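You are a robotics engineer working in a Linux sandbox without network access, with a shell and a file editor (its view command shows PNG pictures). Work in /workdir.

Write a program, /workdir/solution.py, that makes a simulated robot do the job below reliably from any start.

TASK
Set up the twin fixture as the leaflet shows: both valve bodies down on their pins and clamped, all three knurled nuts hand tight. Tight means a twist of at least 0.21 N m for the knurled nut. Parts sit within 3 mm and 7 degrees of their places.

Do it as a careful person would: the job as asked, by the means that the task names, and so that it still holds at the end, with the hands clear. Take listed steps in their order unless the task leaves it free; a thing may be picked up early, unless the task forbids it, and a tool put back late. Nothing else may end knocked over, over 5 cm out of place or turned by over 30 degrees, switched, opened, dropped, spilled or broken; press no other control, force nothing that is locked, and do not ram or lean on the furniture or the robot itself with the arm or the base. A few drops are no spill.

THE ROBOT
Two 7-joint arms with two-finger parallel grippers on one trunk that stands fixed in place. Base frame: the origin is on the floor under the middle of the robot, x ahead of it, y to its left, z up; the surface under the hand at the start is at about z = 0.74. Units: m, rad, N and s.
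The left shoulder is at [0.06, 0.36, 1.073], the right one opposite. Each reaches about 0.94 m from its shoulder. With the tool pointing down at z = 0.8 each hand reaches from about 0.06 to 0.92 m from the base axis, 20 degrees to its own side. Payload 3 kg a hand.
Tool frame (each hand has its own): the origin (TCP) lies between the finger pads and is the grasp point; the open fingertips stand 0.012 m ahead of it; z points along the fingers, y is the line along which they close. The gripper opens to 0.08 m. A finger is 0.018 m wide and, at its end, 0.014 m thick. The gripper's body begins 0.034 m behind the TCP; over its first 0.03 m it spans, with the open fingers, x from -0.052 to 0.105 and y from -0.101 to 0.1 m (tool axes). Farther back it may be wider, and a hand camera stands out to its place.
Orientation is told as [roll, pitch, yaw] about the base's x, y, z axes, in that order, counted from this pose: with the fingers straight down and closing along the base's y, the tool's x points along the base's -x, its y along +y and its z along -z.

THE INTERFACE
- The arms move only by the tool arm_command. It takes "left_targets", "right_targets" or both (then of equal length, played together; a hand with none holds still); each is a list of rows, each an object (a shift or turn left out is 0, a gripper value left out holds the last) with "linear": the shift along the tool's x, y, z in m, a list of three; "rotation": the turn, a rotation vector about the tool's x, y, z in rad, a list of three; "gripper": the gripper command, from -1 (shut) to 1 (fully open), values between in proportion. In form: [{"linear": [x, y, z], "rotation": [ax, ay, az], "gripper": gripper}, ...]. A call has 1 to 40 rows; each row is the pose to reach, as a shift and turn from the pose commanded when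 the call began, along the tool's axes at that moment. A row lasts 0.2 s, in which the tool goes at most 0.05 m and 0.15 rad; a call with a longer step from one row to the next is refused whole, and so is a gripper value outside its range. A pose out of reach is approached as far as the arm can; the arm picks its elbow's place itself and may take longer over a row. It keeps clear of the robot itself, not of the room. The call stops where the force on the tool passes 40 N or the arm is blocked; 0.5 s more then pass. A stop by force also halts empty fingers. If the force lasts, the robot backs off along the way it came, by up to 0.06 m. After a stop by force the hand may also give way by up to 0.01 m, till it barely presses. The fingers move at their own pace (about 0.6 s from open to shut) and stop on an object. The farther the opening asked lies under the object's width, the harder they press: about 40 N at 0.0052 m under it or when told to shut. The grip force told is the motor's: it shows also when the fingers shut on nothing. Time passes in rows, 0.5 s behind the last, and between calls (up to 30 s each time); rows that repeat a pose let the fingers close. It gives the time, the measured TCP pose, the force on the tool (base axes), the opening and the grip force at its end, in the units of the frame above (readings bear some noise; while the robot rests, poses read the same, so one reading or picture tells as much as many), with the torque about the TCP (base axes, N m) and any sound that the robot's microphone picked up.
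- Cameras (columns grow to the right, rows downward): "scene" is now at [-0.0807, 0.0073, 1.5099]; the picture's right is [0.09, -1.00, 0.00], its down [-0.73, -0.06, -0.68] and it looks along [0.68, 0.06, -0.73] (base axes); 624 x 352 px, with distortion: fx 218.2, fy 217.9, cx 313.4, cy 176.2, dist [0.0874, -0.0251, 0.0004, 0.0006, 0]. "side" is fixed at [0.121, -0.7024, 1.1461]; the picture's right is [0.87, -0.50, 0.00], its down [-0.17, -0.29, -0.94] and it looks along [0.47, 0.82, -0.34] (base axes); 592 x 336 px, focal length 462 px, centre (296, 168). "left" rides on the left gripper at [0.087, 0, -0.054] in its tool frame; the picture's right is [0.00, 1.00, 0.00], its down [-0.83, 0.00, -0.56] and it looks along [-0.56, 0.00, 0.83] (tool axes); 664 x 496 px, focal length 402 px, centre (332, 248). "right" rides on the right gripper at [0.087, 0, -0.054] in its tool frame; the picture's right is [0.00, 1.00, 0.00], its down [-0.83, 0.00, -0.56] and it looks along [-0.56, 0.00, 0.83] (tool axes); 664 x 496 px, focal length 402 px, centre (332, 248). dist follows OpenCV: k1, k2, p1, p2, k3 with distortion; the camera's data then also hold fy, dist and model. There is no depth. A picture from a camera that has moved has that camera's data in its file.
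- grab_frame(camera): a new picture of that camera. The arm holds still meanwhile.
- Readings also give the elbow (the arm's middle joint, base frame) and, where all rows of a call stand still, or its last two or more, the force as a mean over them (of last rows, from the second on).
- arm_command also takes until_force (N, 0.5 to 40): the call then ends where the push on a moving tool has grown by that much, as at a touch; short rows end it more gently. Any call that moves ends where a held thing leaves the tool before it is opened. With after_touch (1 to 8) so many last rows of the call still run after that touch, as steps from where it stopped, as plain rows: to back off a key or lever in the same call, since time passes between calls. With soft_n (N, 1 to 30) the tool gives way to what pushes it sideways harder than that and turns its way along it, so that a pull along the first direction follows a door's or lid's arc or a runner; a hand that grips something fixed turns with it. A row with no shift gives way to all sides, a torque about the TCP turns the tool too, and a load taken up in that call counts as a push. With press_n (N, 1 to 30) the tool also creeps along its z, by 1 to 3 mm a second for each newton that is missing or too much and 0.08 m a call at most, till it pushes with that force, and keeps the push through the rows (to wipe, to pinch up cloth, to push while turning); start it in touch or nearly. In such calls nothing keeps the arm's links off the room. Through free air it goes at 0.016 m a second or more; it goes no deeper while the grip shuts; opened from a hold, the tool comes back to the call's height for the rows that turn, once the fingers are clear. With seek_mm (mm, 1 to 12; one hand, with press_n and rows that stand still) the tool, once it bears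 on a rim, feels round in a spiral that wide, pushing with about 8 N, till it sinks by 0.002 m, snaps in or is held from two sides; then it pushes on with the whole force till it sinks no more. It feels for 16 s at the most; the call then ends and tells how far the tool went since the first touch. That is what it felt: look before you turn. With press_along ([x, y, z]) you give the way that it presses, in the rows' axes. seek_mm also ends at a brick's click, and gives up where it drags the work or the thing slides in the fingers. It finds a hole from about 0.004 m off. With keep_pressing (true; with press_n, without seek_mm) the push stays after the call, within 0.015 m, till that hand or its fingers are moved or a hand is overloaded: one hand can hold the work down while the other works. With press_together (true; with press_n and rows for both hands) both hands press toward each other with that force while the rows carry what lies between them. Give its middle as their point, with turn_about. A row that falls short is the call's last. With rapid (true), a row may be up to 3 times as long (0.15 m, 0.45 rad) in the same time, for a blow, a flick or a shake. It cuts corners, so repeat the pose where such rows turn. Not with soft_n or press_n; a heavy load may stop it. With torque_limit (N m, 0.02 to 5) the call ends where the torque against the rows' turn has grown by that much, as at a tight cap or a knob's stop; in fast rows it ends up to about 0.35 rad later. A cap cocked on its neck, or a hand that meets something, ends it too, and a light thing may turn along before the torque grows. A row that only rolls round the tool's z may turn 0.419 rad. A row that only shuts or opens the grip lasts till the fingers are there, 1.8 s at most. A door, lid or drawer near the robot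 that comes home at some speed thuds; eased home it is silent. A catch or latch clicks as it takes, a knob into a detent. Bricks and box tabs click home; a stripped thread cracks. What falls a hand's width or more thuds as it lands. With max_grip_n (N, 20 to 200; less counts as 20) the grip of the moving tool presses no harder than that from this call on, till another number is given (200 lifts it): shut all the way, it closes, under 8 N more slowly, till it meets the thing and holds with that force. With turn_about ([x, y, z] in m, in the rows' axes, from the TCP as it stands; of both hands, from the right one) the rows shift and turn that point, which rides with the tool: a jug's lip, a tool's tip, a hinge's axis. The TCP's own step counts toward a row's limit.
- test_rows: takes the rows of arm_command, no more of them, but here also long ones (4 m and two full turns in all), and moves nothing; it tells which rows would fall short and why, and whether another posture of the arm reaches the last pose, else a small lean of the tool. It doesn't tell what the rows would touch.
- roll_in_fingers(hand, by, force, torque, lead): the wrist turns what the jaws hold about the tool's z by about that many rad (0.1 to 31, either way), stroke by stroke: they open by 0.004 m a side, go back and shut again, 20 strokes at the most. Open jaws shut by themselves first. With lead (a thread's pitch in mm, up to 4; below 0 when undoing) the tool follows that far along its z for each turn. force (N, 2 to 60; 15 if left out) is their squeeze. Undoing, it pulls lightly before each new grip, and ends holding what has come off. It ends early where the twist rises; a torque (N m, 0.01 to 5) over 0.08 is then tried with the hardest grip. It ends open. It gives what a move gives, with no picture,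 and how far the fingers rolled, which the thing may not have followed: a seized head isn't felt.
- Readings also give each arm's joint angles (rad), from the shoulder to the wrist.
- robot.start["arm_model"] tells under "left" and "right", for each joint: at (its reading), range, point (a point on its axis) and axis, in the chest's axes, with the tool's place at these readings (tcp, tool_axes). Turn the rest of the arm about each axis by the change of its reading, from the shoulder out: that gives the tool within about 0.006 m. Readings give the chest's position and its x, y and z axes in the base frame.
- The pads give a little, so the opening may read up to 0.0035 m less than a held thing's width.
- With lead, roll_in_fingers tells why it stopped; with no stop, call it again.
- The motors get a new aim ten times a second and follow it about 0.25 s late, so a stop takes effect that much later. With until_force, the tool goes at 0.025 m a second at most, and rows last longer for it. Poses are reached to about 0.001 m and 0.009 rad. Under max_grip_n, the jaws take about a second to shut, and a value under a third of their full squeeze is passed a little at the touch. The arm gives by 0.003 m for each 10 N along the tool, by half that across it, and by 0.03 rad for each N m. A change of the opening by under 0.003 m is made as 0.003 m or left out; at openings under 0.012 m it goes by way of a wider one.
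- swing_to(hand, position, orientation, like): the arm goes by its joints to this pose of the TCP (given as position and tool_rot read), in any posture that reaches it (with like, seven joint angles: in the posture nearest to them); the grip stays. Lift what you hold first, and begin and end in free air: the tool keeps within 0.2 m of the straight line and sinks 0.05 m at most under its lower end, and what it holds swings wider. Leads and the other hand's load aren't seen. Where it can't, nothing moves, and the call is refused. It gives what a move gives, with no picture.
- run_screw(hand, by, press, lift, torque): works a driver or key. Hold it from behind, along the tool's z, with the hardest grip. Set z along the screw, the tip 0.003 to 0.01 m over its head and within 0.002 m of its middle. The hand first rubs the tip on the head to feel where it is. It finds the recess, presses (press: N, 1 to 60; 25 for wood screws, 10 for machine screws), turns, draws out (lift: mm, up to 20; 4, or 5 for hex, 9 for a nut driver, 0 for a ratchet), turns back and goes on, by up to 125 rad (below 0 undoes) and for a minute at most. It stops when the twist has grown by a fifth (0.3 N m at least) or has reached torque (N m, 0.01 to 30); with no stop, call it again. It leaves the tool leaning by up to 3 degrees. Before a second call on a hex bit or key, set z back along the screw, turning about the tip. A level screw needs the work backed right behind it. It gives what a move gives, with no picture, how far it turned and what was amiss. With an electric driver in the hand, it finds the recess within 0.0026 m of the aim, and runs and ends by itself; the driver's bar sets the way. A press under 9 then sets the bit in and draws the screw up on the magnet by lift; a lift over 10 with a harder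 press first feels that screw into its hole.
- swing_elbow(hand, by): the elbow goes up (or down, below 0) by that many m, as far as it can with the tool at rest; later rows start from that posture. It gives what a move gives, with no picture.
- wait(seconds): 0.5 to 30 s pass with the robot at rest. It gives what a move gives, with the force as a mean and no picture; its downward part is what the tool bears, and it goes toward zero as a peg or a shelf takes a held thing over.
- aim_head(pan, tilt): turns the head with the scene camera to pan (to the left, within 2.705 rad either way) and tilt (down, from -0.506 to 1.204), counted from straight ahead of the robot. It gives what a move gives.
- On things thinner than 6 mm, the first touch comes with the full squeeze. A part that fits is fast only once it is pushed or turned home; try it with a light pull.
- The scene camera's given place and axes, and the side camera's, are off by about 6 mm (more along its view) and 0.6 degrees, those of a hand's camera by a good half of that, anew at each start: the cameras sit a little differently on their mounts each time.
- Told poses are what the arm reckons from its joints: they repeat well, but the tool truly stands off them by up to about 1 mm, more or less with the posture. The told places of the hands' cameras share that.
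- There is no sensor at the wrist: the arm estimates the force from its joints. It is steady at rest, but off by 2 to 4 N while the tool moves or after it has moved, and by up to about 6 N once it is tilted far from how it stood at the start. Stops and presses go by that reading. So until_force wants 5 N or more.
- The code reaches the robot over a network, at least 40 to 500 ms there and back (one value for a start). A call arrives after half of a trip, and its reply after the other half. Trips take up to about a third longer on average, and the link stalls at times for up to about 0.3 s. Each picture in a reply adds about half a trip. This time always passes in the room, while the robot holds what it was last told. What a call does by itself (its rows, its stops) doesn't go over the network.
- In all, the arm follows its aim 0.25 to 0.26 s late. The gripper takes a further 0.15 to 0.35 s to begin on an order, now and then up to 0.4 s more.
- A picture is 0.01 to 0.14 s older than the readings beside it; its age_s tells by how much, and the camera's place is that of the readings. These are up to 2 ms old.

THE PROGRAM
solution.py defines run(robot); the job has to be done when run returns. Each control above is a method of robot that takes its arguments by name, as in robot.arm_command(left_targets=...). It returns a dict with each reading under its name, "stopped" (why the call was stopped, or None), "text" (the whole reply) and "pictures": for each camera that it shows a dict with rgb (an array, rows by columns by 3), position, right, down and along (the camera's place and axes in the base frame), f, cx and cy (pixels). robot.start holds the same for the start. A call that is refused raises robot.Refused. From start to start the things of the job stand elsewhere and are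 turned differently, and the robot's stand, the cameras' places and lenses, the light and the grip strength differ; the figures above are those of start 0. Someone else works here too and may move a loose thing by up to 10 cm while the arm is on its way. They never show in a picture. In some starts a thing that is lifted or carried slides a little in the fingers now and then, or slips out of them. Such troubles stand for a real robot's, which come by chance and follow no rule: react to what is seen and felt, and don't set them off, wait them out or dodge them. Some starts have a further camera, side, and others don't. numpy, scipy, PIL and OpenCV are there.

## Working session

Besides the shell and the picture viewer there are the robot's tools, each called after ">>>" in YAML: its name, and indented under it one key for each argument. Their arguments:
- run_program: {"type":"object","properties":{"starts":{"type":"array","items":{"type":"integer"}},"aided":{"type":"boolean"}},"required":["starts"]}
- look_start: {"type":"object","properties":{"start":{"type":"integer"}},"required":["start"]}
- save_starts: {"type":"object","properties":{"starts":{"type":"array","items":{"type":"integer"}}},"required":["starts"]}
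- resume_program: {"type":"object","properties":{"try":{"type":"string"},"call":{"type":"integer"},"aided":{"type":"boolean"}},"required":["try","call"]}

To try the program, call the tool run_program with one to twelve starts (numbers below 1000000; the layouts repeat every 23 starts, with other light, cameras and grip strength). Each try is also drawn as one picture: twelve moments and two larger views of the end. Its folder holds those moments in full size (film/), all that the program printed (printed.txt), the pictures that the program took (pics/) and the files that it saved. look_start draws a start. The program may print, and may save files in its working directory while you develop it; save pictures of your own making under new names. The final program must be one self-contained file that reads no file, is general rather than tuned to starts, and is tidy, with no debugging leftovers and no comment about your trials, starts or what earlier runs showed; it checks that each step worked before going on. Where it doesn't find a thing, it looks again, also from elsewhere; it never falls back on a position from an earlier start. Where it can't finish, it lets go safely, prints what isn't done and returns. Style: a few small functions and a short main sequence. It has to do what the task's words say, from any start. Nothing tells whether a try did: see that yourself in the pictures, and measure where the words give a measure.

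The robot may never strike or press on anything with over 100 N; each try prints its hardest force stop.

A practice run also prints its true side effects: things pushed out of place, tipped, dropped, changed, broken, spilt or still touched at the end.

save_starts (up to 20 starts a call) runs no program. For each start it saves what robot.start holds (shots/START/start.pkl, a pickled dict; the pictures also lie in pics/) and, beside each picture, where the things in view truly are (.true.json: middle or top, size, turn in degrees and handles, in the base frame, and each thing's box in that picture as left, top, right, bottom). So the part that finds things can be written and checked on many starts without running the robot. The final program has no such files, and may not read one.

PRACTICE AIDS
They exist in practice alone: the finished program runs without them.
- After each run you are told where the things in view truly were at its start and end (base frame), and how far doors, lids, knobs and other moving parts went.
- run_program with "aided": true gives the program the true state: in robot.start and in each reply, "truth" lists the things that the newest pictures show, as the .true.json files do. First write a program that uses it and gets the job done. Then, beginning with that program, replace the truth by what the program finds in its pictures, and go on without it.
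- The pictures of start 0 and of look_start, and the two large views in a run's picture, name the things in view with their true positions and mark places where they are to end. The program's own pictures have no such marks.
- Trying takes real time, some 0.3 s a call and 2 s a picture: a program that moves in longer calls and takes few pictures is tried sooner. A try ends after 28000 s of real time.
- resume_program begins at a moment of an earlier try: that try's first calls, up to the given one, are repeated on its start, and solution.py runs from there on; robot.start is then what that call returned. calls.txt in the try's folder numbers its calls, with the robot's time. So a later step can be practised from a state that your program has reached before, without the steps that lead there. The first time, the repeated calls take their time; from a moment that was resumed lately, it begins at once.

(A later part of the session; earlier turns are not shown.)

>>> run_program:
  starts: [165,166,167,168,169,170,171,172,173,174,175,187]

```text
start 165: the program ran to its end; ended at 1373 s after 408 calls; force stops 0; side effects: none; picture: runs/033_start165/film.png
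truly, at the start (base frame, m): locating pin middle [0.742, 0.142, 0.757], turned -89.0 degrees; locating pin middle [0.525, 0.281, 0.757], turned -127.0 degrees; locating pin middle [0.723, 0.112, 0.749], turned 92.0 degrees; locating pin middle [0.76, 0.037, 0.757], turned 23.0 degrees; heel post middle [0.522, 0.459, 0.764], turned 169.0 degrees; valve body middle [0.464, 0.416, 0.75], turned -100.0 degrees; strap clamp middle [0.798, -0.421, 0.746], turned 12.0 degrees; heel post middle [0.486, 0.08, 0.764], turned -157.0 degrees; valve body middle [0.505, 0.214, 0.75], turned 8.0 degrees; strap clamp middle [0.605, -0.256, 0.746], turned -170.0 degrees; bridge clamp middle [0.447, -0.416, 0.748], turned 95.0 degrees; thick washer middle [0.808, -0.2, 0.763], turned -104.0 degrees; thick washer middle [0.794, -0.258, 0.763], turned -104.0 degrees; thick washer middle [0.779, -0.316, 0.763], turned -104.0 degrees; knurled nut middle [0.667, -0.17, 0.749], turned 132.0 degrees; knurled nut middle [0.548, -0.326, 0.749], turned 71.0 degrees
truly, at the end (base frame, m): locating pin middle [0.64, 0.022, 0.765], turned -105.0 degrees; locating pin middle [0.64, 0.078, 0.765], turned -154.0 degrees; locating pin middle [0.64, 0.122, 0.765], turned 57.0 degrees; locating pin middle [0.64, -0.022, 0.765], turned -21.0 degrees; heel post middle [0.64, 0.184, 0.772], turned 124.0 degrees; valve body middle [0.641, 0.1, 0.78], turned -90.0 degrees; strap clamp middle [0.64, -0.061, 0.796], turned 90.0 degrees; heel post middle [0.64, -0.084, 0.772], turned -174.0 degrees; valve body middle [0.64, -0.001, 0.78], turned -90.0 degrees; strap clamp middle [0.641, 0.161, 0.796], turned -90.0 degrees; bridge clamp middle [0.64, 0.05, 0.793], turned 90.0 degrees; thick washer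 middle [0.64, 0.153, 0.804], turned -58.0 degrees; thick washer middle [0.639, 0.05, 0.804], turned -74.0 degrees; thick washer middle [0.64, -0.055, 0.804], turned -60.0 degrees; knurled nut middle [0.64, 0.05, 0.816], turned -173.0 degrees; knurled nut middle [0.64, -0.054, 0.816], turned 141.0 degrees
knurled nut: it bears a twist of 0.49 N m
knurled nut: it bears a twist of 0.46 N m
knurled nut: it bears a twist of 0.47 N m
Done: all parts are seated and the nuts are tight.

start 166: the program ran to its end; ended at 1524 s after 555 calls; force stops 0; side effects: none; picture: runs/033_start166/film.png
truly, at the start (base frame, m): locating pin middle [0.573, 0.402, 0.757], turned -24.0 degrees; locating pin middle [0.443, 0.305, 0.757], turned -116.0 degrees; locating pin middle [0.852, 0.399, 0.757], turned 135.0 degrees; locating pin middle [0.486, 0.034, 0.757], turned 156.0 degrees; heel post middle [0.472, 0.264, 0.764], turned -78.0 degrees; valve body middle [0.488, 0.521, 0.75], turned -81.0 degrees; strap clamp middle [0.549, -0.435, 0.746], turned -175.0 degrees; heel post middle [0.483, 0.078, 0.764], turned -115.0 degrees; valve body middle [0.76, 0.526, 0.75], turned -132.0 degrees; strap clamp middle [0.54, -0.305, 0.746], turned 110.0 degrees; bridge clamp middle [0.532, 0.037, 0.748], turned -101.0 degrees; thick washer middle [0.784, -0.195, 0.763], turned -67.0 degrees; thick washer middle [0.808, -0.25, 0.763], turned -67.0 degrees; thick washer middle [0.832, -0.305, 0.763], turned -67.0 degrees; knurled nut middle [0.817, -0.389, 0.749], turned 164.0 degrees; knurled nut middle [0.518, -0.102, 0.749], turned -123.0 degrees
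truly, at the end (base frame, m): locating pin middle [0.64, 0.122, 0.765], turned -25.0 degrees; locating pin middle [0.64, 0.022, 0.765], turned -86.0 degrees; locating pin middle [0.64, 0.078, 0.765], turned 89.0 degrees; locating pin middle [0.64, -0.022, 0.765], turned 166.0 degrees; heel post middle [0.64, 0.184, 0.772], turned -93.0 degrees; valve body middle [0.641, 0.099, 0.78], turned -90.0 degrees; strap clamp middle [0.64, -0.061, 0.796], turned 89.0 degrees; heel post middle [0.64, -0.084, 0.772], turned -131.0 degrees; valve body middle [0.641, 0.0, 0.78], turned 90.0 degrees; strap clamp middle [0.64, 0.161, 0.796], turned -90.0 degrees; bridge clamp middle [0.641, 0.049, 0.793], turned -90.0 degrees; thick washer middle [0.64, 0.154, 0.804], turned -30.0 degrees; thick washer middle [0.64, 0.049, 0.804], turned -46.0 degrees; thick washer middle [0.639, -0.054, 0.804], turned -46.0 degrees; knurled nut middle [0.64, -0.054, 0.816], turned -141.0 degrees; knurled nut middle [0.64, 0.154, 0.816], turned -5.0 degrees
valve body: it is not where it was seen
knurled nut: it bears a twist of 0.42 N m
knurled nut: it bears a twist of 0.38 N m
knurled nut: it bears a twist of 0.44 N m
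Done: all parts are seated and the nuts are tight.

start 167: the program ran to its end; ended at 1415 s after 578 calls; force stops 0; side effects: none; picture: runs/033_start167/film.png
truly, at the start (base frame, m): locating pin middle [0.738, 0.326, 0.757], turned 26.0 degrees; locating pin middle [0.442, 0.107, 0.757], turned 13.0 degrees; locating pin middle [0.547, -0.017, 0.749], turned -89.0 degrees; locating pin middle [0.79, 0.208, 0.757], turned 87.0 degrees; heel post middle [0.536, 0.361, 0.748], turned -94.0 degrees; valve body middle [0.488, 0.251, 0.75], turned -85.0 degrees; strap clamp middle [0.498, -0.351, 0.746], turned 70.0 degrees; heel post middle [0.448, 0.439, 0.764], turned 17.0 degrees; valve body middle [0.751, 0.033, 0.75], turned 177.0 degrees; strap clamp middle [0.461, -0.073, 0.746], turned -118.0 degrees; bridge clamp middle [0.519, -0.144, 0.748], turned -167.0 degrees; thick washer middle [0.775, -0.29, 0.763], turned -106.0 degrees; thick washer middle [0.759, -0.347, 0.763], turned -106.0 degrees; thick washer middle [0.742, -0.405, 0.763], turned -106.0 degrees; knurled nut middle [0.664, -0.242, 0.749], turned 83.0 degrees; knurled nut middle [0.564, -0.262, 0.749], turned -136.0 degrees
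truly, at the end (base frame, m): locating pin middle [0.64, 0.028, 0.765], turned -1.0 degrees; locating pin middle [0.64, -0.072, 0.765], turned 13.0 degrees; locating pin middle [0.64, 0.072, 0.765], turned -16.0 degrees; locating pin middle [0.64, -0.028, 0.765], turned 71.0 degrees; heel post middle [0.64, 0.134, 0.772], turned 12.0 degrees; valve body middle [0.641, 0.051, 0.78], turned -90.0 degrees; strap clamp middle [0.641, -0.11, 0.796], turned 90.0 degrees; heel post middle [0.64, -0.134, 0.772], turned -71.0 degrees; valve body middle [0.641, -0.05, 0.78], turned 90.0 degrees; strap clamp middle [0.64, 0.111, 0.796], turned -90.0 degrees; bridge clamp middle [0.641, 0.0, 0.793], turned -90.0 degrees; thick washer middle [0.64, 0.104, 0.804], turned -121.0 degrees; thick washer middle [0.64, 0.0, 0.804], turned -76.0 degrees; thick washer middle [0.64, -0.105, 0.804], turned -59.0 degrees; knurled nut middle [0.64, 0.104, 0.816], turned 175.0 degrees; knurled nut middle [0.64, -0.104, 0.816], turned -82.0 degrees
knurled nut: it bears a twist of 0.40 N m
knurled nut: it bears a twist of 0.37 N m
knurled nut: it bears a twist of 0.36 N m
Done: all parts are seated and the nuts are tight.

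start 168: the program ran to its end; ended at 1737 s after 634 calls; force stops 0; side effects: none; picture: runs/033_start168/film.png
truly, at the start (base frame, m): locating pin middle [0.562, 0.437, 0.757], turned 114.0 degrees; locating pin middle [0.516, 0.505, 0.757], turned 126.0 degrees; locating pin middle [0.769, 0.303, 0.757], turned 61.0 degrees; locating pin middle [0.543, 0.158, 0.749], turned -87.0 degrees; heel post middle [0.78, 0.499, 0.764], turned -142.0 degrees; valve body middle [0.488, 0.342, 0.75], turned 59.0 degrees; strap clamp middle [0.551, -0.088, 0.746], turned -142.0 degrees; heel post middle [0.775, 0.181, 0.764], turned -159.0 degrees; valve body middle [0.566, 0.635, 0.75], turned 136.0 degrees; strap clamp middle [0.679, -0.194, 0.746], turned -108.0 degrees; bridge clamp middle [0.596, -0.371, 0.748], turned -147.0 degrees; thick washer middle [0.758, 0.015, 0.763], turned -87.0 degrees; thick washer middle [0.761, -0.045, 0.763], turned -87.0 degrees; thick washer middle [0.764, -0.105, 0.763], turned -87.0 degrees; knurled nut middle [0.548, -0.219, 0.749], turned -127.0 degrees; knurled nut middle [0.511, -0.008, 0.749], turned 153.0 degrees
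truly, at the end (base frame, m): locating pin middle [0.64, 0.222, 0.765], turned -21.0 degrees; locating pin middle [0.64, 0.122, 0.765], turned 66.0 degrees; locating pin middle [0.64, 0.078, 0.765], turned 17.0 degrees; locating pin middle [0.64, 0.178, 0.765], turned 139.0 degrees; heel post middle [0.64, 0.284, 0.772], turned 158.0 degrees; valve body middle [0.64, 0.099, 0.78], turned 90.0 degrees; strap clamp middle [0.64, 0.039, 0.796], turned 90.0 degrees; heel post middle [0.64, 0.016, 0.772], turned 172.0 degrees; valve body middle [0.641, 0.2, 0.78], turned 90.0 degrees; strap clamp middle [0.641, 0.261, 0.796], turned -90.0 degrees; bridge clamp middle [0.641, 0.15, 0.793], turned -90.0 degrees; thick washer middle [0.64, 0.254, 0.804], turned -117.0 degrees; thick washer middle [0.641, 0.149, 0.804], turned 0.0 degrees; thick washer middle [0.64, 0.046, 0.804], turned -43.0 degrees; knurled nut middle [0.64, 0.046, 0.816], turned -81.0 degrees; knurled nut middle [0.64, 0.254, 0.816], turned -92.0 degrees
locating pin: it is not where it was seen
locating pin: stopped in row 11 (left hand): the held thing left the tool; the commanded pose is now the measured one
knurled nut: stopped in row 7 (right hand): the held thing left the tool; the commanded pose is now the measured one
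knurled nut: stopped in row 11 (left hand): the held thing left the tool; the commanded pose is now the measured one
knurled nut: it bears a twist of 0.42 N m
knurled nut: it bears a twist of 0.37 N m
knurled nut: it bears a twist of 0.47 N m
Done: all parts are seated and the nuts are tight.

start 169: the program ran to its end; ended at 1310 s after 489 calls; force stops 0; side effects: none; picture: runs/033_start169/film.png
truly, at the start (base frame, m): locating pin middle [0.588, 0.517, 0.757], turned -103.0 degrees; locating pin middle [0.412, 0.07, 0.757], turned 140.0 degrees; locating pin middle [0.455, -0.057, 0.757], turned 160.0 degrees; locating pin middle [0.716, 0.216, 0.757], turned 43.0 degrees; heel post middle [0.727, 0.128, 0.764], turned -178.0 degrees; valve body middle [0.508, 0.411, 0.75], turned 101.0 degrees; strap clamp middle [0.544, -0.417, 0.746], turned 34.0 degrees; heel post middle [0.712, -0.002, 0.764], turned 172.0 degrees; valve body middle [0.46, 0.252, 0.75], turned -27.0 degrees; strap clamp middle [0.428, -0.283, 0.746], turned -90.0 degrees; bridge clamp middle [0.534, -0.156, 0.748], turned 18.0 degrees; thick washer middle [0.697, -0.187, 0.763], turned -125.0 degrees; thick washer middle [0.662, -0.236, 0.763], turned -125.0 degrees; thick washer middle [0.628, -0.285, 0.763], turned -125.0 degrees; knurled nut middle [0.495, 0.115, 0.749], turned 105.0 degrees; knurled nut middle [0.546, -0.285, 0.749], turned -131.0 degrees
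truly, at the end (base frame, m): locating pin middle [0.59, 0.122, 0.765], turned 150.0 degrees; locating pin middle [0.59, 0.022, 0.765], turned 140.0 degrees; locating pin middle [0.59, -0.022, 0.765], turned 180.0 degrees; locating pin middle [0.59, 0.078, 0.765], turned 29.0 degrees; heel post middle [0.59, 0.184, 0.772], turned 120.0 degrees; valve body middle [0.591, 0.1, 0.78], turned 90.0 degrees; strap clamp middle [0.59, -0.06, 0.796], turned 90.0 degrees; heel post middle [0.59, -0.084, 0.772], turned -129.0 degrees; valve body middle [0.59, -0.001, 0.78], turned -91.0 degrees; strap clamp middle [0.59, 0.161, 0.796], turned -89.0 degrees; bridge clamp middle [0.59, 0.051, 0.793], turned 90.0 degrees; thick washer middle [0.59, 0.049, 0.804], turned -90.0 degrees; thick washer middle [0.59, -0.055, 0.804], turned -96.0 degrees; knurled nut middle [0.59, 0.154, 0.816], turned 80.0 degrees; knurled nut middle [0.59, -0.054, 0.816], turned -26.0 degrees; knurled nut middle [0.59, 0.05, 0.816], turned -45.0 degrees
knurled nut: stopped in row 12 (left hand): the held thing left the tool; the commanded pose is now the measured one
knurled nut: it bears a twist of 0.44 N m
knurled nut: it bears a twist of 0.51 N m
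knurled nut: it bears a twist of 0.45 N m
Done: all parts are seated and the nuts are tight.

start 170: the program ran to its end; ended at 1345 s after 569 calls; force stops 0; side effects: none; picture: runs/033_start170/film.png
truly, at the start (base frame, m): locating pin middle [0.817, 0.299, 0.757], turned -76.0 degrees; locating pin middle [0.598, 0.197, 0.757], turned 122.0 degrees; locating pin middle [0.769, 0.485, 0.757], turned 141.0 degrees; locating pin middle [0.852, 0.381, 0.757], turned 110.0 degrees; heel post middle [0.52, 0.163, 0.764], turned -110.0 degrees; valve body middle [0.79, 0.195, 0.75], turned 71.0 degrees; strap clamp middle [0.565, 0.088, 0.746], turned -97.0 degrees; heel post middle [0.485, 0.254, 0.764], turned 159.0 degrees; valve body middle [0.537, 0.455, 0.75], turned -102.0 degrees; strap clamp middle [0.516, -0.374, 0.746], turned 0.0 degrees; bridge clamp middle [0.854, -0.41, 0.748], turned -158.0 degrees; thick washer middle [0.761, -0.169, 0.763], turned -63.0 degrees; thick washer middle [0.789, -0.222, 0.763], turned -63.0 degrees; thick washer middle [0.816, -0.275, 0.763], turned -63.0 degrees; knurled nut middle [0.567, -0.266, 0.749], turned -158.0 degrees; knurled nut middle [0.783, 0.07, 0.749], turned 150.0 degrees
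truly, at the end (base frame, m): locating pin middle [0.69, 0.022, 0.765], turned -136.0 degrees; locating pin middle [0.69, -0.022, 0.765], turned 76.0 degrees; locating pin middle [0.69, 0.122, 0.765], turned 127.0 degrees; locating pin middle [0.69, 0.078, 0.765], turned 31.0 degrees; heel post middle [0.69, -0.084, 0.772], turned -125.0 degrees; valve body middle [0.69, -0.001, 0.78], turned 90.0 degrees; strap clamp middle [0.69, 0.161, 0.796], turned -90.0 degrees; heel post middle [0.69, 0.184, 0.772], turned 143.0 degrees; valve body middle [0.691, 0.1, 0.78], turned -90.0 degrees; strap clamp middle [0.69, -0.06, 0.796], turned 92.0 degrees; bridge clamp middle [0.691, 0.05, 0.793], turned -90.0 degrees; thick washer middle [0.691, 0.154, 0.804], turned -77.0 degrees; thick washer middle [0.69, 0.049, 0.804], turned 12.0 degrees; thick washer middle [0.689, -0.054, 0.804], turned -32.0 degrees; knurled nut middle [0.69, 0.05, 0.816], turned -164.0 degrees; knurled nut middle [0.69, 0.154, 0.816], turned -34.0 degrees
knurled nut: it bears a twist of 0.37 N m
knurled nut: it bears a twist of 0.35 N m
knurled nut: it bears a twist of 0.41 N m
Done: all parts are seated and the nuts are tight.

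start 171: the program ran to its end; ended at 1310 s after 381 calls; force stops 0; side effects: none; picture: runs/033_start171/film.png
truly, at the start (base frame, m): locating pin middle [0.599, 0.501, 0.757], turned 38.0 degrees; locating pin middle [0.51, 0.49, 0.757], turned 153.0 degrees; locating pin middle [0.714, 0.307, 0.757], turned -47.0 degrees; locating pin middle [0.449, 0.138, 0.749], turned 91.0 degrees; heel post middle [0.378, 0.493, 0.764], turned -177.0 degrees; valve body middle [0.412, 0.321, 0.75], turned -103.0 degrees; strap clamp middle [0.5, -0.266, 0.746], turned 163.0 degrees; heel post middle [0.365, 0.017, 0.764], turned 36.0 degrees; valve body middle [0.404, 0.194, 0.75], turned 163.0 degrees; strap clamp middle [0.681, -0.425, 0.746], turned 161.0 degrees; bridge clamp middle [0.442, -0.391, 0.748], turned -52.0 degrees; thick washer middle [0.647, -0.232, 0.763], turned -110.0 degrees; thick washer middle [0.627, -0.288, 0.763], turned -110.0 degrees; thick washer middle [0.607, -0.345, 0.763], turned -110.0 degrees; knurled nut middle [0.656, -0.012, 0.749], turned 144.0 degrees; knurled nut middle [0.386, -0.098, 0.749], turned 149.0 degrees
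truly, at the end (base frame, m): locating pin middle [0.54, 0.028, 0.765], turned 9.0 degrees; locating pin middle [0.54, -0.028, 0.765], turned 126.0 degrees; locating pin middle [0.54, -0.072, 0.765], turned -91.0 degrees; locating pin middle [0.54, 0.072, 0.765], turned -55.0 degrees; heel post middle [0.54, 0.134, 0.772], turned 123.0 degrees; valve body middle [0.541, 0.05, 0.78], turned -90.0 degrees; strap clamp middle [0.54, 0.11, 0.796], turned -90.0 degrees; heel post middle [0.54, -0.134, 0.772], turned 22.0 degrees; valve body middle [0.54, -0.051, 0.78], turned 90.0 degrees; strap clamp middle [0.54, -0.111, 0.796], turned 90.0 degrees; bridge clamp middle [0.54, 0.0, 0.793], turned -90.0 degrees; thick washer middle [0.54, -0.104, 0.804], turned -48.0 degrees; knurled nut middle [0.54, 0.104, 0.816], turned 137.0 degrees; knurled nut middle [0.54, 0.0, 0.816], turned 170.0 degrees; knurled nut middle [0.54, -0.104, 0.816], turned 15.0 degrees
locating pin: it is not where it was seen
knurled nut: it bears a twist of 0.49 N m
knurled nut: it bears a twist of 0.46 N m
knurled nut: it bears a twist of 0.57 N m
Done: all parts are seated and the nuts are tight.

start 172: the program ran to its end; ended at 1325 s after 470 calls; force stops 0; side effects: none; picture: runs/033_start172/film.png
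truly, at the start (base frame, m): locating pin middle [0.712, 0.304, 0.757], turned 53.0 degrees; locating pin middle [0.64, 0.337, 0.749], turned 113.0 degrees; locating pin middle [0.785, 0.01, 0.757], turned -120.0 degrees; locating pin middle [0.547, 0.442, 0.757], turned 171.0 degrees; heel post middle [0.803, 0.222, 0.764], turned -37.0 degrees; valve body middle [0.572, 0.201, 0.75], turned -69.0 degrees; strap clamp middle [0.527, -0.078, 0.746], turned 121.0 degrees; heel post middle [0.801, 0.442, 0.764], turned 17.0 degrees; valve body middle [0.789, 0.14, 0.75], turned -131.0 degrees; strap clamp middle [0.592, -0.175, 0.746], turned 135.0 degrees; bridge clamp middle [0.498, 0.13, 0.748], turned -92.0 degrees; thick washer middle [0.838, -0.147, 0.763], turned -96.0 degrees; thick washer middle [0.832, -0.207, 0.763], turned -96.0 degrees; thick washer middle [0.825, -0.267, 0.763], turned -96.0 degrees; knurled nut middle [0.749, -0.236, 0.749], turned 81.0 degrees; knurled nut middle [0.599, -0.323, 0.749], turned -122.0 degrees
truly, at the end (base frame, m): locating pin middle [0.69, 0.072, 0.765], turned 37.0 degrees; locating pin middle [0.69, 0.172, 0.765], turned -95.0 degrees; locating pin middle [0.69, 0.028, 0.765], turned -135.0 degrees; locating pin middle [0.69, 0.128, 0.765], turned 111.0 degrees; heel post middle [0.69, -0.034, 0.772], turned 24.0 degrees; valve body middle [0.69, 0.15, 0.78], turned -90.0 degrees; strap clamp middle [0.69, 0.211, 0.796], turned -89.0 degrees; heel post middle [0.69, 0.234, 0.772], turned -14.0 degrees; valve body middle [0.69, 0.049, 0.78], turned -91.0 degrees; strap clamp middle [0.69, -0.012, 0.796], turned 90.0 degrees; bridge clamp middle [0.69, 0.1, 0.793], turned -90.0 degrees; thick washer middle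 [0.691, 0.204, 0.804], turned -89.0 degrees; thick washer middle [0.69, 0.1, 0.804], turned -47.0 degrees; thick washer middle [0.689, -0.005, 0.804], turned -45.0 degrees; knurled nut middle [0.69, 0.204, 0.816], turned -172.0 degrees; knurled nut middle [0.69, 0.1, 0.816], turned -96.0 degrees
knurled nut: stopped in row 6 (right hand): the held thing left the tool; the commanded pose is now the measured one
knurled nut: stopped in row 37 (right hand): the held thing left the tool; the commanded pose is now the measured one
knurled nut: it bears a twist of 0.41 N m
knurled nut: it bears a twist of 0.47 N m
knurled nut: it bears a twist of 0.50 N m
Done: all parts are seated and the nuts are tight.

start 173: the program ran to its end; ended at 1241 s after 510 calls; force stops 0; side effects: none; picture: runs/033_start173/film.png
truly, at the start (base frame, m): locating pin middle [0.718, 0.335, 0.757], turned 29.0 degrees; locating pin middle [0.647, 0.17, 0.757], turned -32.0 degrees; locating pin middle [0.475, 0.169, 0.757], turned -80.0 degrees; locating pin middle [0.761, 0.466, 0.757], turned 13.0 degrees; heel post middle [0.651, 0.013, 0.764], turned -122.0 degrees; valve body middle [0.357, 0.218, 0.75], turned 103.0 degrees; strap clamp middle [0.49, -0.201, 0.746], turned 7.0 degrees; heel post middle [0.676, 0.328, 0.764], turned -137.0 degrees; valve body middle [0.363, 0.399, 0.75], turned 78.0 degrees; strap clamp middle [0.356, -0.216, 0.746], turned 55.0 degrees; bridge clamp middle [0.349, -0.089, 0.748], turned 113.0 degrees; thick washer middle [0.662, -0.223, 0.763], turned -101.0 degrees; thick washer middle [0.651, -0.281, 0.763], turned -101.0 degrees; thick washer middle [0.639, -0.34, 0.763], turned -101.0 degrees; knurled nut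 middle [0.432, 0.034, 0.749], turned 17.0 degrees; knurled nut middle [0.421, -0.033, 0.749], turned 107.0 degrees
truly, at the end (base frame, m): locating pin middle [0.54, 0.078, 0.765], turned -1.0 degrees; locating pin middle [0.54, 0.022, 0.765], turned -91.0 degrees; locating pin middle [0.54, -0.022, 0.765], turned -105.0 degrees; locating pin middle [0.54, 0.122, 0.765], turned -3.0 degrees; heel post middle [0.54, -0.084, 0.772], turned -62.0 degrees; valve body middle [0.54, -0.001, 0.78], turned 90.0 degrees; strap clamp middle [0.54, 0.161, 0.796], turned -89.0 degrees; heel post middle [0.54, 0.184, 0.772], turned -167.0 degrees; valve body middle [0.541, 0.1, 0.78], turned 90.0 degrees; strap clamp middle [0.541, -0.061, 0.796], turned 90.0 degrees; bridge clamp middle [0.541, 0.05, 0.793], turned 90.0 degrees; thick washer middle [0.541, 0.154, 0.804], turned -71.0 degrees; thick washer middle [0.54, 0.05, 0.804], turned -102.0 degrees; thick washer middle [0.54, -0.055, 0.804], turned -56.0 degrees; knurled nut middle [0.54, 0.154, 0.816], turned 102.0 degrees; knurled nut middle [0.54, 0.05, 0.816], turned 173.0 degrees
knurled nut: it bears a twist of 0.38 N m
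knurled nut: it bears a twist of 0.47 N m
knurled nut: it bears a twist of 0.37 N m
Done: all parts are seated and the nuts are tight.

start 174: the program ran to its end; ended at 1727 s after 650 calls; force stops 0; side effects: none; picture: runs/033_start174/film.png
truly, at the start (base frame, m): locating pin middle [0.662, 0.206, 0.749], turned 158.0 degrees; locating pin middle [0.426, 0.212, 0.757], turned 81.0 degrees; locating pin middle [0.687, 0.081, 0.757], turned -30.0 degrees; locating pin middle [0.711, 0.254, 0.757], turned 71.0 degrees; heel post middle [0.463, 0.183, 0.764], turned 28.0 degrees; valve body middle [0.485, 0.337, 0.75], turned 150.0 degrees; strap clamp middle [0.43, -0.018, 0.746], turned -15.0 degrees; heel post middle [0.559, 0.225, 0.764], turned -38.0 degrees; valve body middle [0.448, 0.08, 0.75], turned -43.0 degrees; strap clamp middle [0.478, -0.212, 0.746], turned -79.0 degrees; bridge clamp middle [0.697, -0.139, 0.748], turned 3.0 degrees; thick washer middle [0.627, -0.317, 0.763], turned -78.0 degrees; thick washer middle [0.639, -0.376, 0.763], turned -78.0 degrees; thick washer middle [0.651, -0.435, 0.763], turned -78.0 degrees; knurled nut middle [0.848, -0.388, 0.749], turned 99.0 degrees; knurled nut middle [0.718, -0.232, 0.749], turned -84.0 degrees
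truly, at the end (base frame, m): locating pin middle [0.59, 0.072, 0.765], turned -149.0 degrees; locating pin middle [0.59, -0.028, 0.765], turned 65.0 degrees; locating pin middle [0.59, -0.072, 0.765], turned -1.0 degrees; locating pin middle [0.59, 0.028, 0.765], turned 54.0 degrees; heel post middle [0.59, -0.134, 0.772], turned 22.0 degrees; valve body middle [0.591, 0.049, 0.78], turned 90.0 degrees; strap clamp middle [0.589, 0.11, 0.796], turned -90.0 degrees; heel post middle [0.59, 0.134, 0.772], turned -55.0 degrees; valve body middle [0.59, -0.051, 0.78], turned -90.0 degrees; strap clamp middle [0.59, -0.111, 0.796], turned 91.0 degrees; bridge clamp middle [0.59, -0.001, 0.793], turned -90.0 degrees; thick washer middle [0.589, 0.104, 0.804], turned -33.0 degrees; thick washer middle [0.59, 0.0, 0.804], turned -18.0 degrees; thick washer middle [0.589, -0.104, 0.804], turned -34.0 degrees; knurled nut middle [0.59, 0.0, 0.816], turned -174.0 degrees; knurled nut middle [0.59, 0.104, 0.816], turned -25.0 degrees
locating pin: it is not where it was seen
washer: stopped in row 24 (right hand): the held thing left the tool; the commanded pose is now the measured one
knurled nut: it bears a twist of 0.37 N m
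knurled nut: it bears a twist of 0.46 N m
knurled nut: it bears a twist of 0.34 N m
Done: all parts are seated and the nuts are tight.

start 175: the program ran to its end; ended at 1201 s after 422 calls; force stops 0; side effects: none; picture: runs/033_start175/film.png
truly, at the start (base frame, m): locating pin middle [0.502, 0.386, 0.757], turned 177.0 degrees; locating pin middle [0.77, 0.588, 0.757], turned -165.0 degrees; locating pin middle [0.761, 0.165, 0.757], turned 6.0 degrees; locating pin middle [0.761, 0.344, 0.757], turned -86.0 degrees; heel post middle [0.765, 0.527, 0.764], turned -87.0 degrees; valve body middle [0.518, 0.264, 0.75], turned 106.0 degrees; strap clamp middle [0.815, -0.192, 0.746], turned 101.0 degrees; heel post middle [0.894, 0.58, 0.764], turned -85.0 degrees; valve body middle [0.454, 0.539, 0.75], turned 75.0 degrees; strap clamp middle [0.484, 0.111, 0.746], turned 13.0 degrees; bridge clamp middle [0.607, -0.08, 0.748], turned -53.0 degrees; thick washer middle [0.674, -0.07, 0.763], turned -91.0 degrees; thick washer middle [0.673, -0.13, 0.763], turned -91.0 degrees; thick washer middle [0.672, -0.19, 0.763], turned -91.0 degrees; knurled nut middle [0.751, -0.225, 0.749], turned 145.0 degrees; knurled nut middle [0.536, -0.07, 0.749], turned -58.0 degrees
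truly, at the end (base frame, m): locating pin middle [0.64, 0.178, 0.765], turned 144.0 degrees; locating pin middle [0.64, 0.222, 0.765], turned -165.0 degrees; locating pin middle [0.64, 0.078, 0.765], turned -24.0 degrees; locating pin middle [0.64, 0.122, 0.765], turned -116.0 degrees; heel post middle [0.64, 0.016, 0.772], turned -133.0 degrees; valve body middle [0.64, 0.1, 0.78], turned 90.0 degrees; strap clamp middle [0.64, 0.039, 0.796], turned 90.0 degrees; heel post middle [0.64, 0.284, 0.772], turned -176.0 degrees; valve body middle [0.641, 0.2, 0.78], turned 90.0 degrees; strap clamp middle [0.641, 0.261, 0.796], turned -90.0 degrees; bridge clamp middle [0.641, 0.15, 0.793], turned -90.0 degrees; thick washer middle [0.64, 0.254, 0.804], turned -165.0 degrees; thick washer middle [0.64, 0.15, 0.804], turned -46.0 degrees; thick washer middle [0.639, 0.045, 0.804], turned -61.0 degrees; knurled nut middle [0.64, 0.046, 0.816], turned -151.0 degrees; knurled nut middle [0.64, 0.15, 0.816], turned 6.0 degrees
knurled nut: it bears a twist of 0.43 N m
knurled nut: it bears a twist of 0.47 N m
knurled nut: it bears a twist of 0.46 N m
Done: all parts are seated and the nuts are tight.

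start 187: the program ran to its end; ended at 1424 s after 490 calls; force stops 0; side effects: none; picture: runs/033_start187/film.png
truly, at the start (base frame, m): locating pin middle [0.51, 0.284, 0.749], turned 89.0 degrees; locating pin middle [0.432, 0.403, 0.757], turned -5.0 degrees; locating pin middle [0.771, 0.496, 0.757], turned -5.0 degrees; locating pin middle [0.432, 0.294, 0.757], turned 10.0 degrees; heel post middle [0.454, 0.235, 0.764], turned 6.0 degrees; valve body middle [0.445, 0.664, 0.75], turned -165.0 degrees; strap clamp middle [0.541, -0.038, 0.746], turned -33.0 degrees; heel post middle [0.542, 0.618, 0.764], turned 75.0 degrees; valve body middle [0.43, 0.153, 0.75], turned 166.0 degrees; strap clamp middle [0.426, 0.001, 0.746], turned -131.0 degrees; bridge clamp middle [0.51, -0.141, 0.748], turned -167.0 degrees; thick washer middle [0.783, -0.073, 0.763], turned -122.0 degrees; thick washer middle [0.751, -0.124, 0.763], turned -122.0 degrees; thick washer middle [0.72, -0.175, 0.763], turned -122.0 degrees; knurled nut middle [0.438, -0.268, 0.749], turned -90.0 degrees; knurled nut middle [0.735, -0.272, 0.749], turned 54.0 degrees
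truly, at the end (base frame, m): locating pin middle [0.59, 0.272, 0.765], turned -147.0 degrees; locating pin middle [0.59, 0.172, 0.765], turned -21.0 degrees; locating pin middle [0.59, 0.228, 0.765], turned 7.0 degrees; locating pin middle [0.59, 0.128, 0.765], turned 14.0 degrees; heel post middle [0.59, 0.066, 0.772], turned -12.0 degrees; valve body middle [0.591, 0.25, 0.78], turned 90.0 degrees; strap clamp middle [0.591, 0.089, 0.796], turned 90.0 degrees; heel post middle [0.59, 0.334, 0.772], turned 14.0 degrees; valve body middle [0.59, 0.15, 0.78], turned 90.0 degrees; strap clamp middle [0.591, 0.311, 0.796], turned -90.0 degrees; bridge clamp middle [0.591, 0.2, 0.793], turned -90.0 degrees; thick washer middle [0.591, 0.304, 0.804], turned -128.0 degrees; thick washer middle [0.591, 0.2, 0.804], turned -91.0 degrees; thick washer middle [0.59, 0.097, 0.804], turned -114.0 degrees; knurled nut middle [0.59, 0.304, 0.816], turned 21.0 degrees; knurled nut middle [0.59, 0.096, 0.816], turned 125.0 degrees
locating pin: it is not where it was seen
valve body: stopped in row 13 (left hand): the held thing left the tool; the commanded pose is now the measured one
washer: stopped in row 18 (right hand): the held thing left the tool; the commanded pose is now the measured one
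knurled nut: stopped in row 18 (left hand): the held thing left the tool; the commanded pose is now the measured one
knurled nut: it bears a twist of 0.46 N m
knurled nut: it bears a twist of 0.43 N m
knurled nut: it bears a twist of 0.47 N m
Done: all parts are seated and the nuts are tight.
```

```bash
cd /workdir && ls runs/033_start187/film | tr '\n' ' '; python3 - <<'EOF'
import glob,cv2,numpy as np
T=[]
for d in sorted(glob.glob('/workdir/runs/033_start*')):
    F=sorted(glob.glob(d+'/pics/*.png'),key=lambda f:int(f.split('/')[-1].split('_')[0]))
    row=[cv2.resize(cv2.rotate(cv2.imread(f),cv2.ROTATE_180)[0:400,110:554],(266,240),interpolation=cv2.INTER_AREA) for f in F[-3:]]
    im=np.hstack(row);cv2.putText(im,d[-3:],(5,230),0,0.8,(0,255,255),2);T.append(im)
cv2.imwrite('/workdir/tmp/o.png',np.vstack([np.hstack(T[i:i+2]) for i in range(0,12,2)]))
EOF
cat runs/033_start*/printed.txt | grep -c "held thing left"; grep -l "held thing left" runs/033_start*/printed.txt | wc -l; cat runs/033_start*/printed.txt | grep -c "not where"; cat runs/033_start*/printed.txt | grep twist | awk '{print $8}' | sort | sed -n '1p;$p'; md5sum solution.py runs/033_start165/solution.py
```

```text
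00_0s.png 01_35s.png 02_89s.png 03_134s.png 04_180s.png 05_280s.png 06_369s.png 07_523s.png 08_657s.png 09_1011s.png 10_1279s.png 11_1424s.png 10
5
5
0.34
0.57
c450e92e6a31af0adca3e41ad41782d9  solution.py
c450e92e6a31af0adca3e41ad41782d9  runs/033_start165/solution.py
```

View /workdir/tmp/o.png

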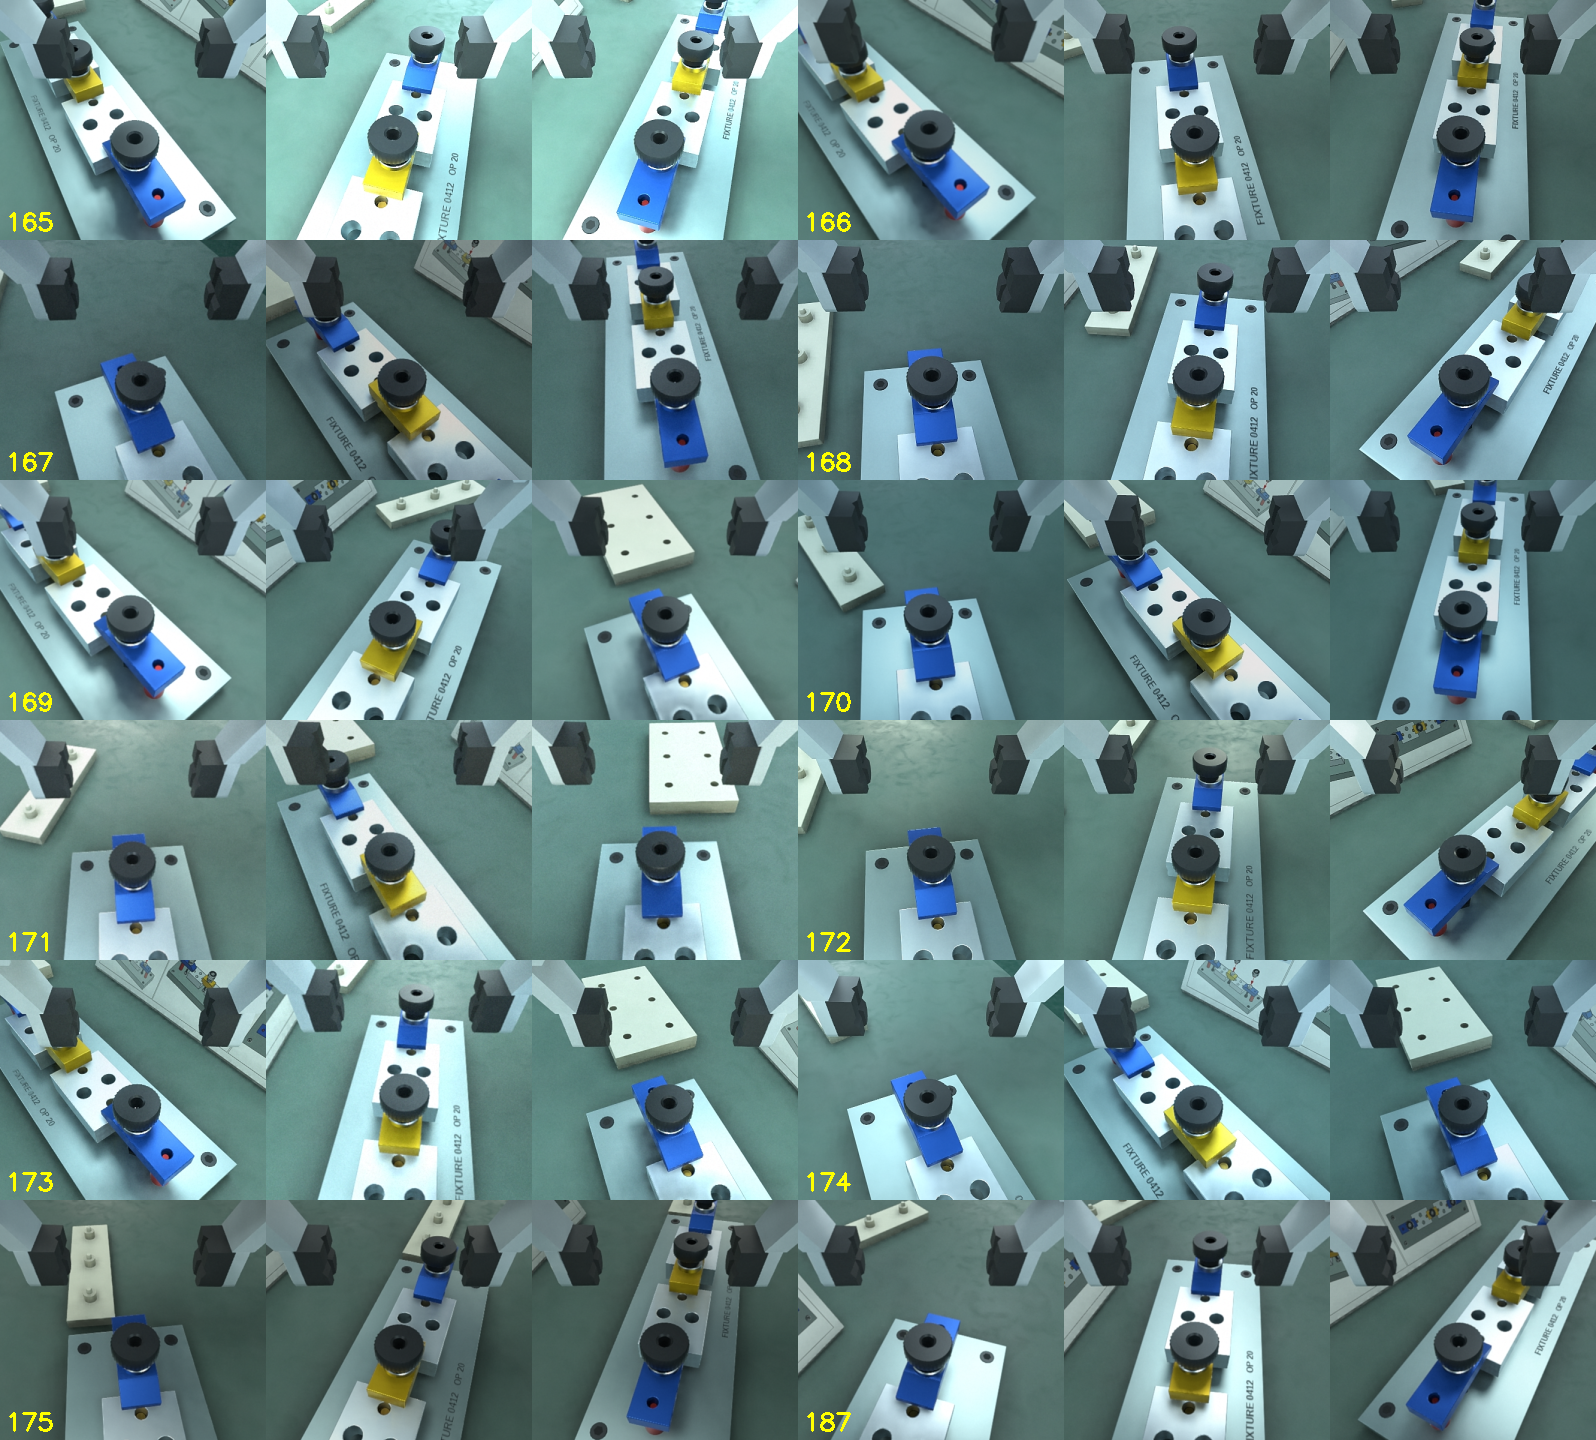

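View /workdir/runs/033_start168/film.png

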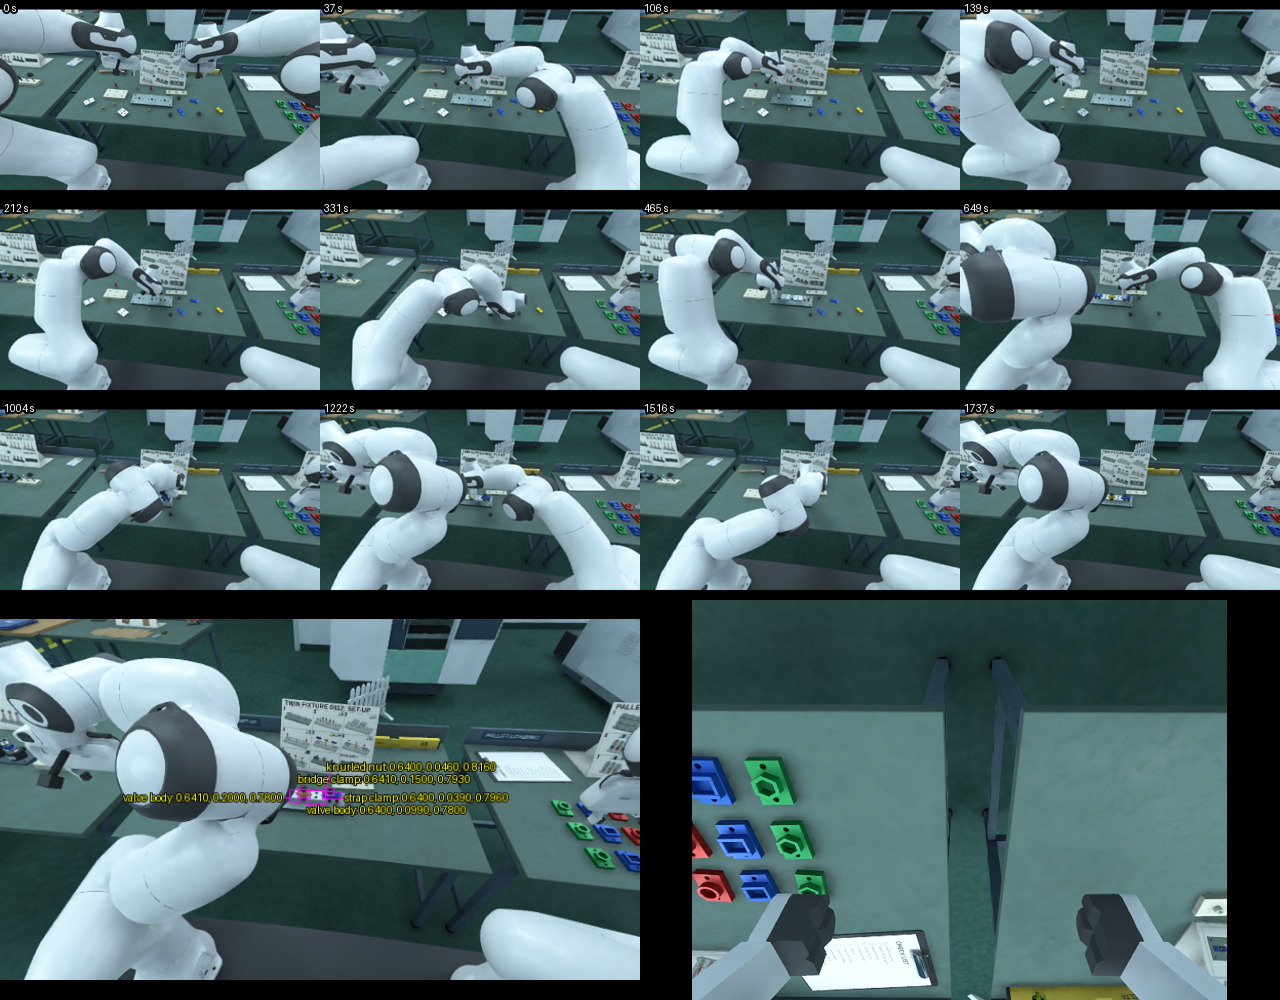

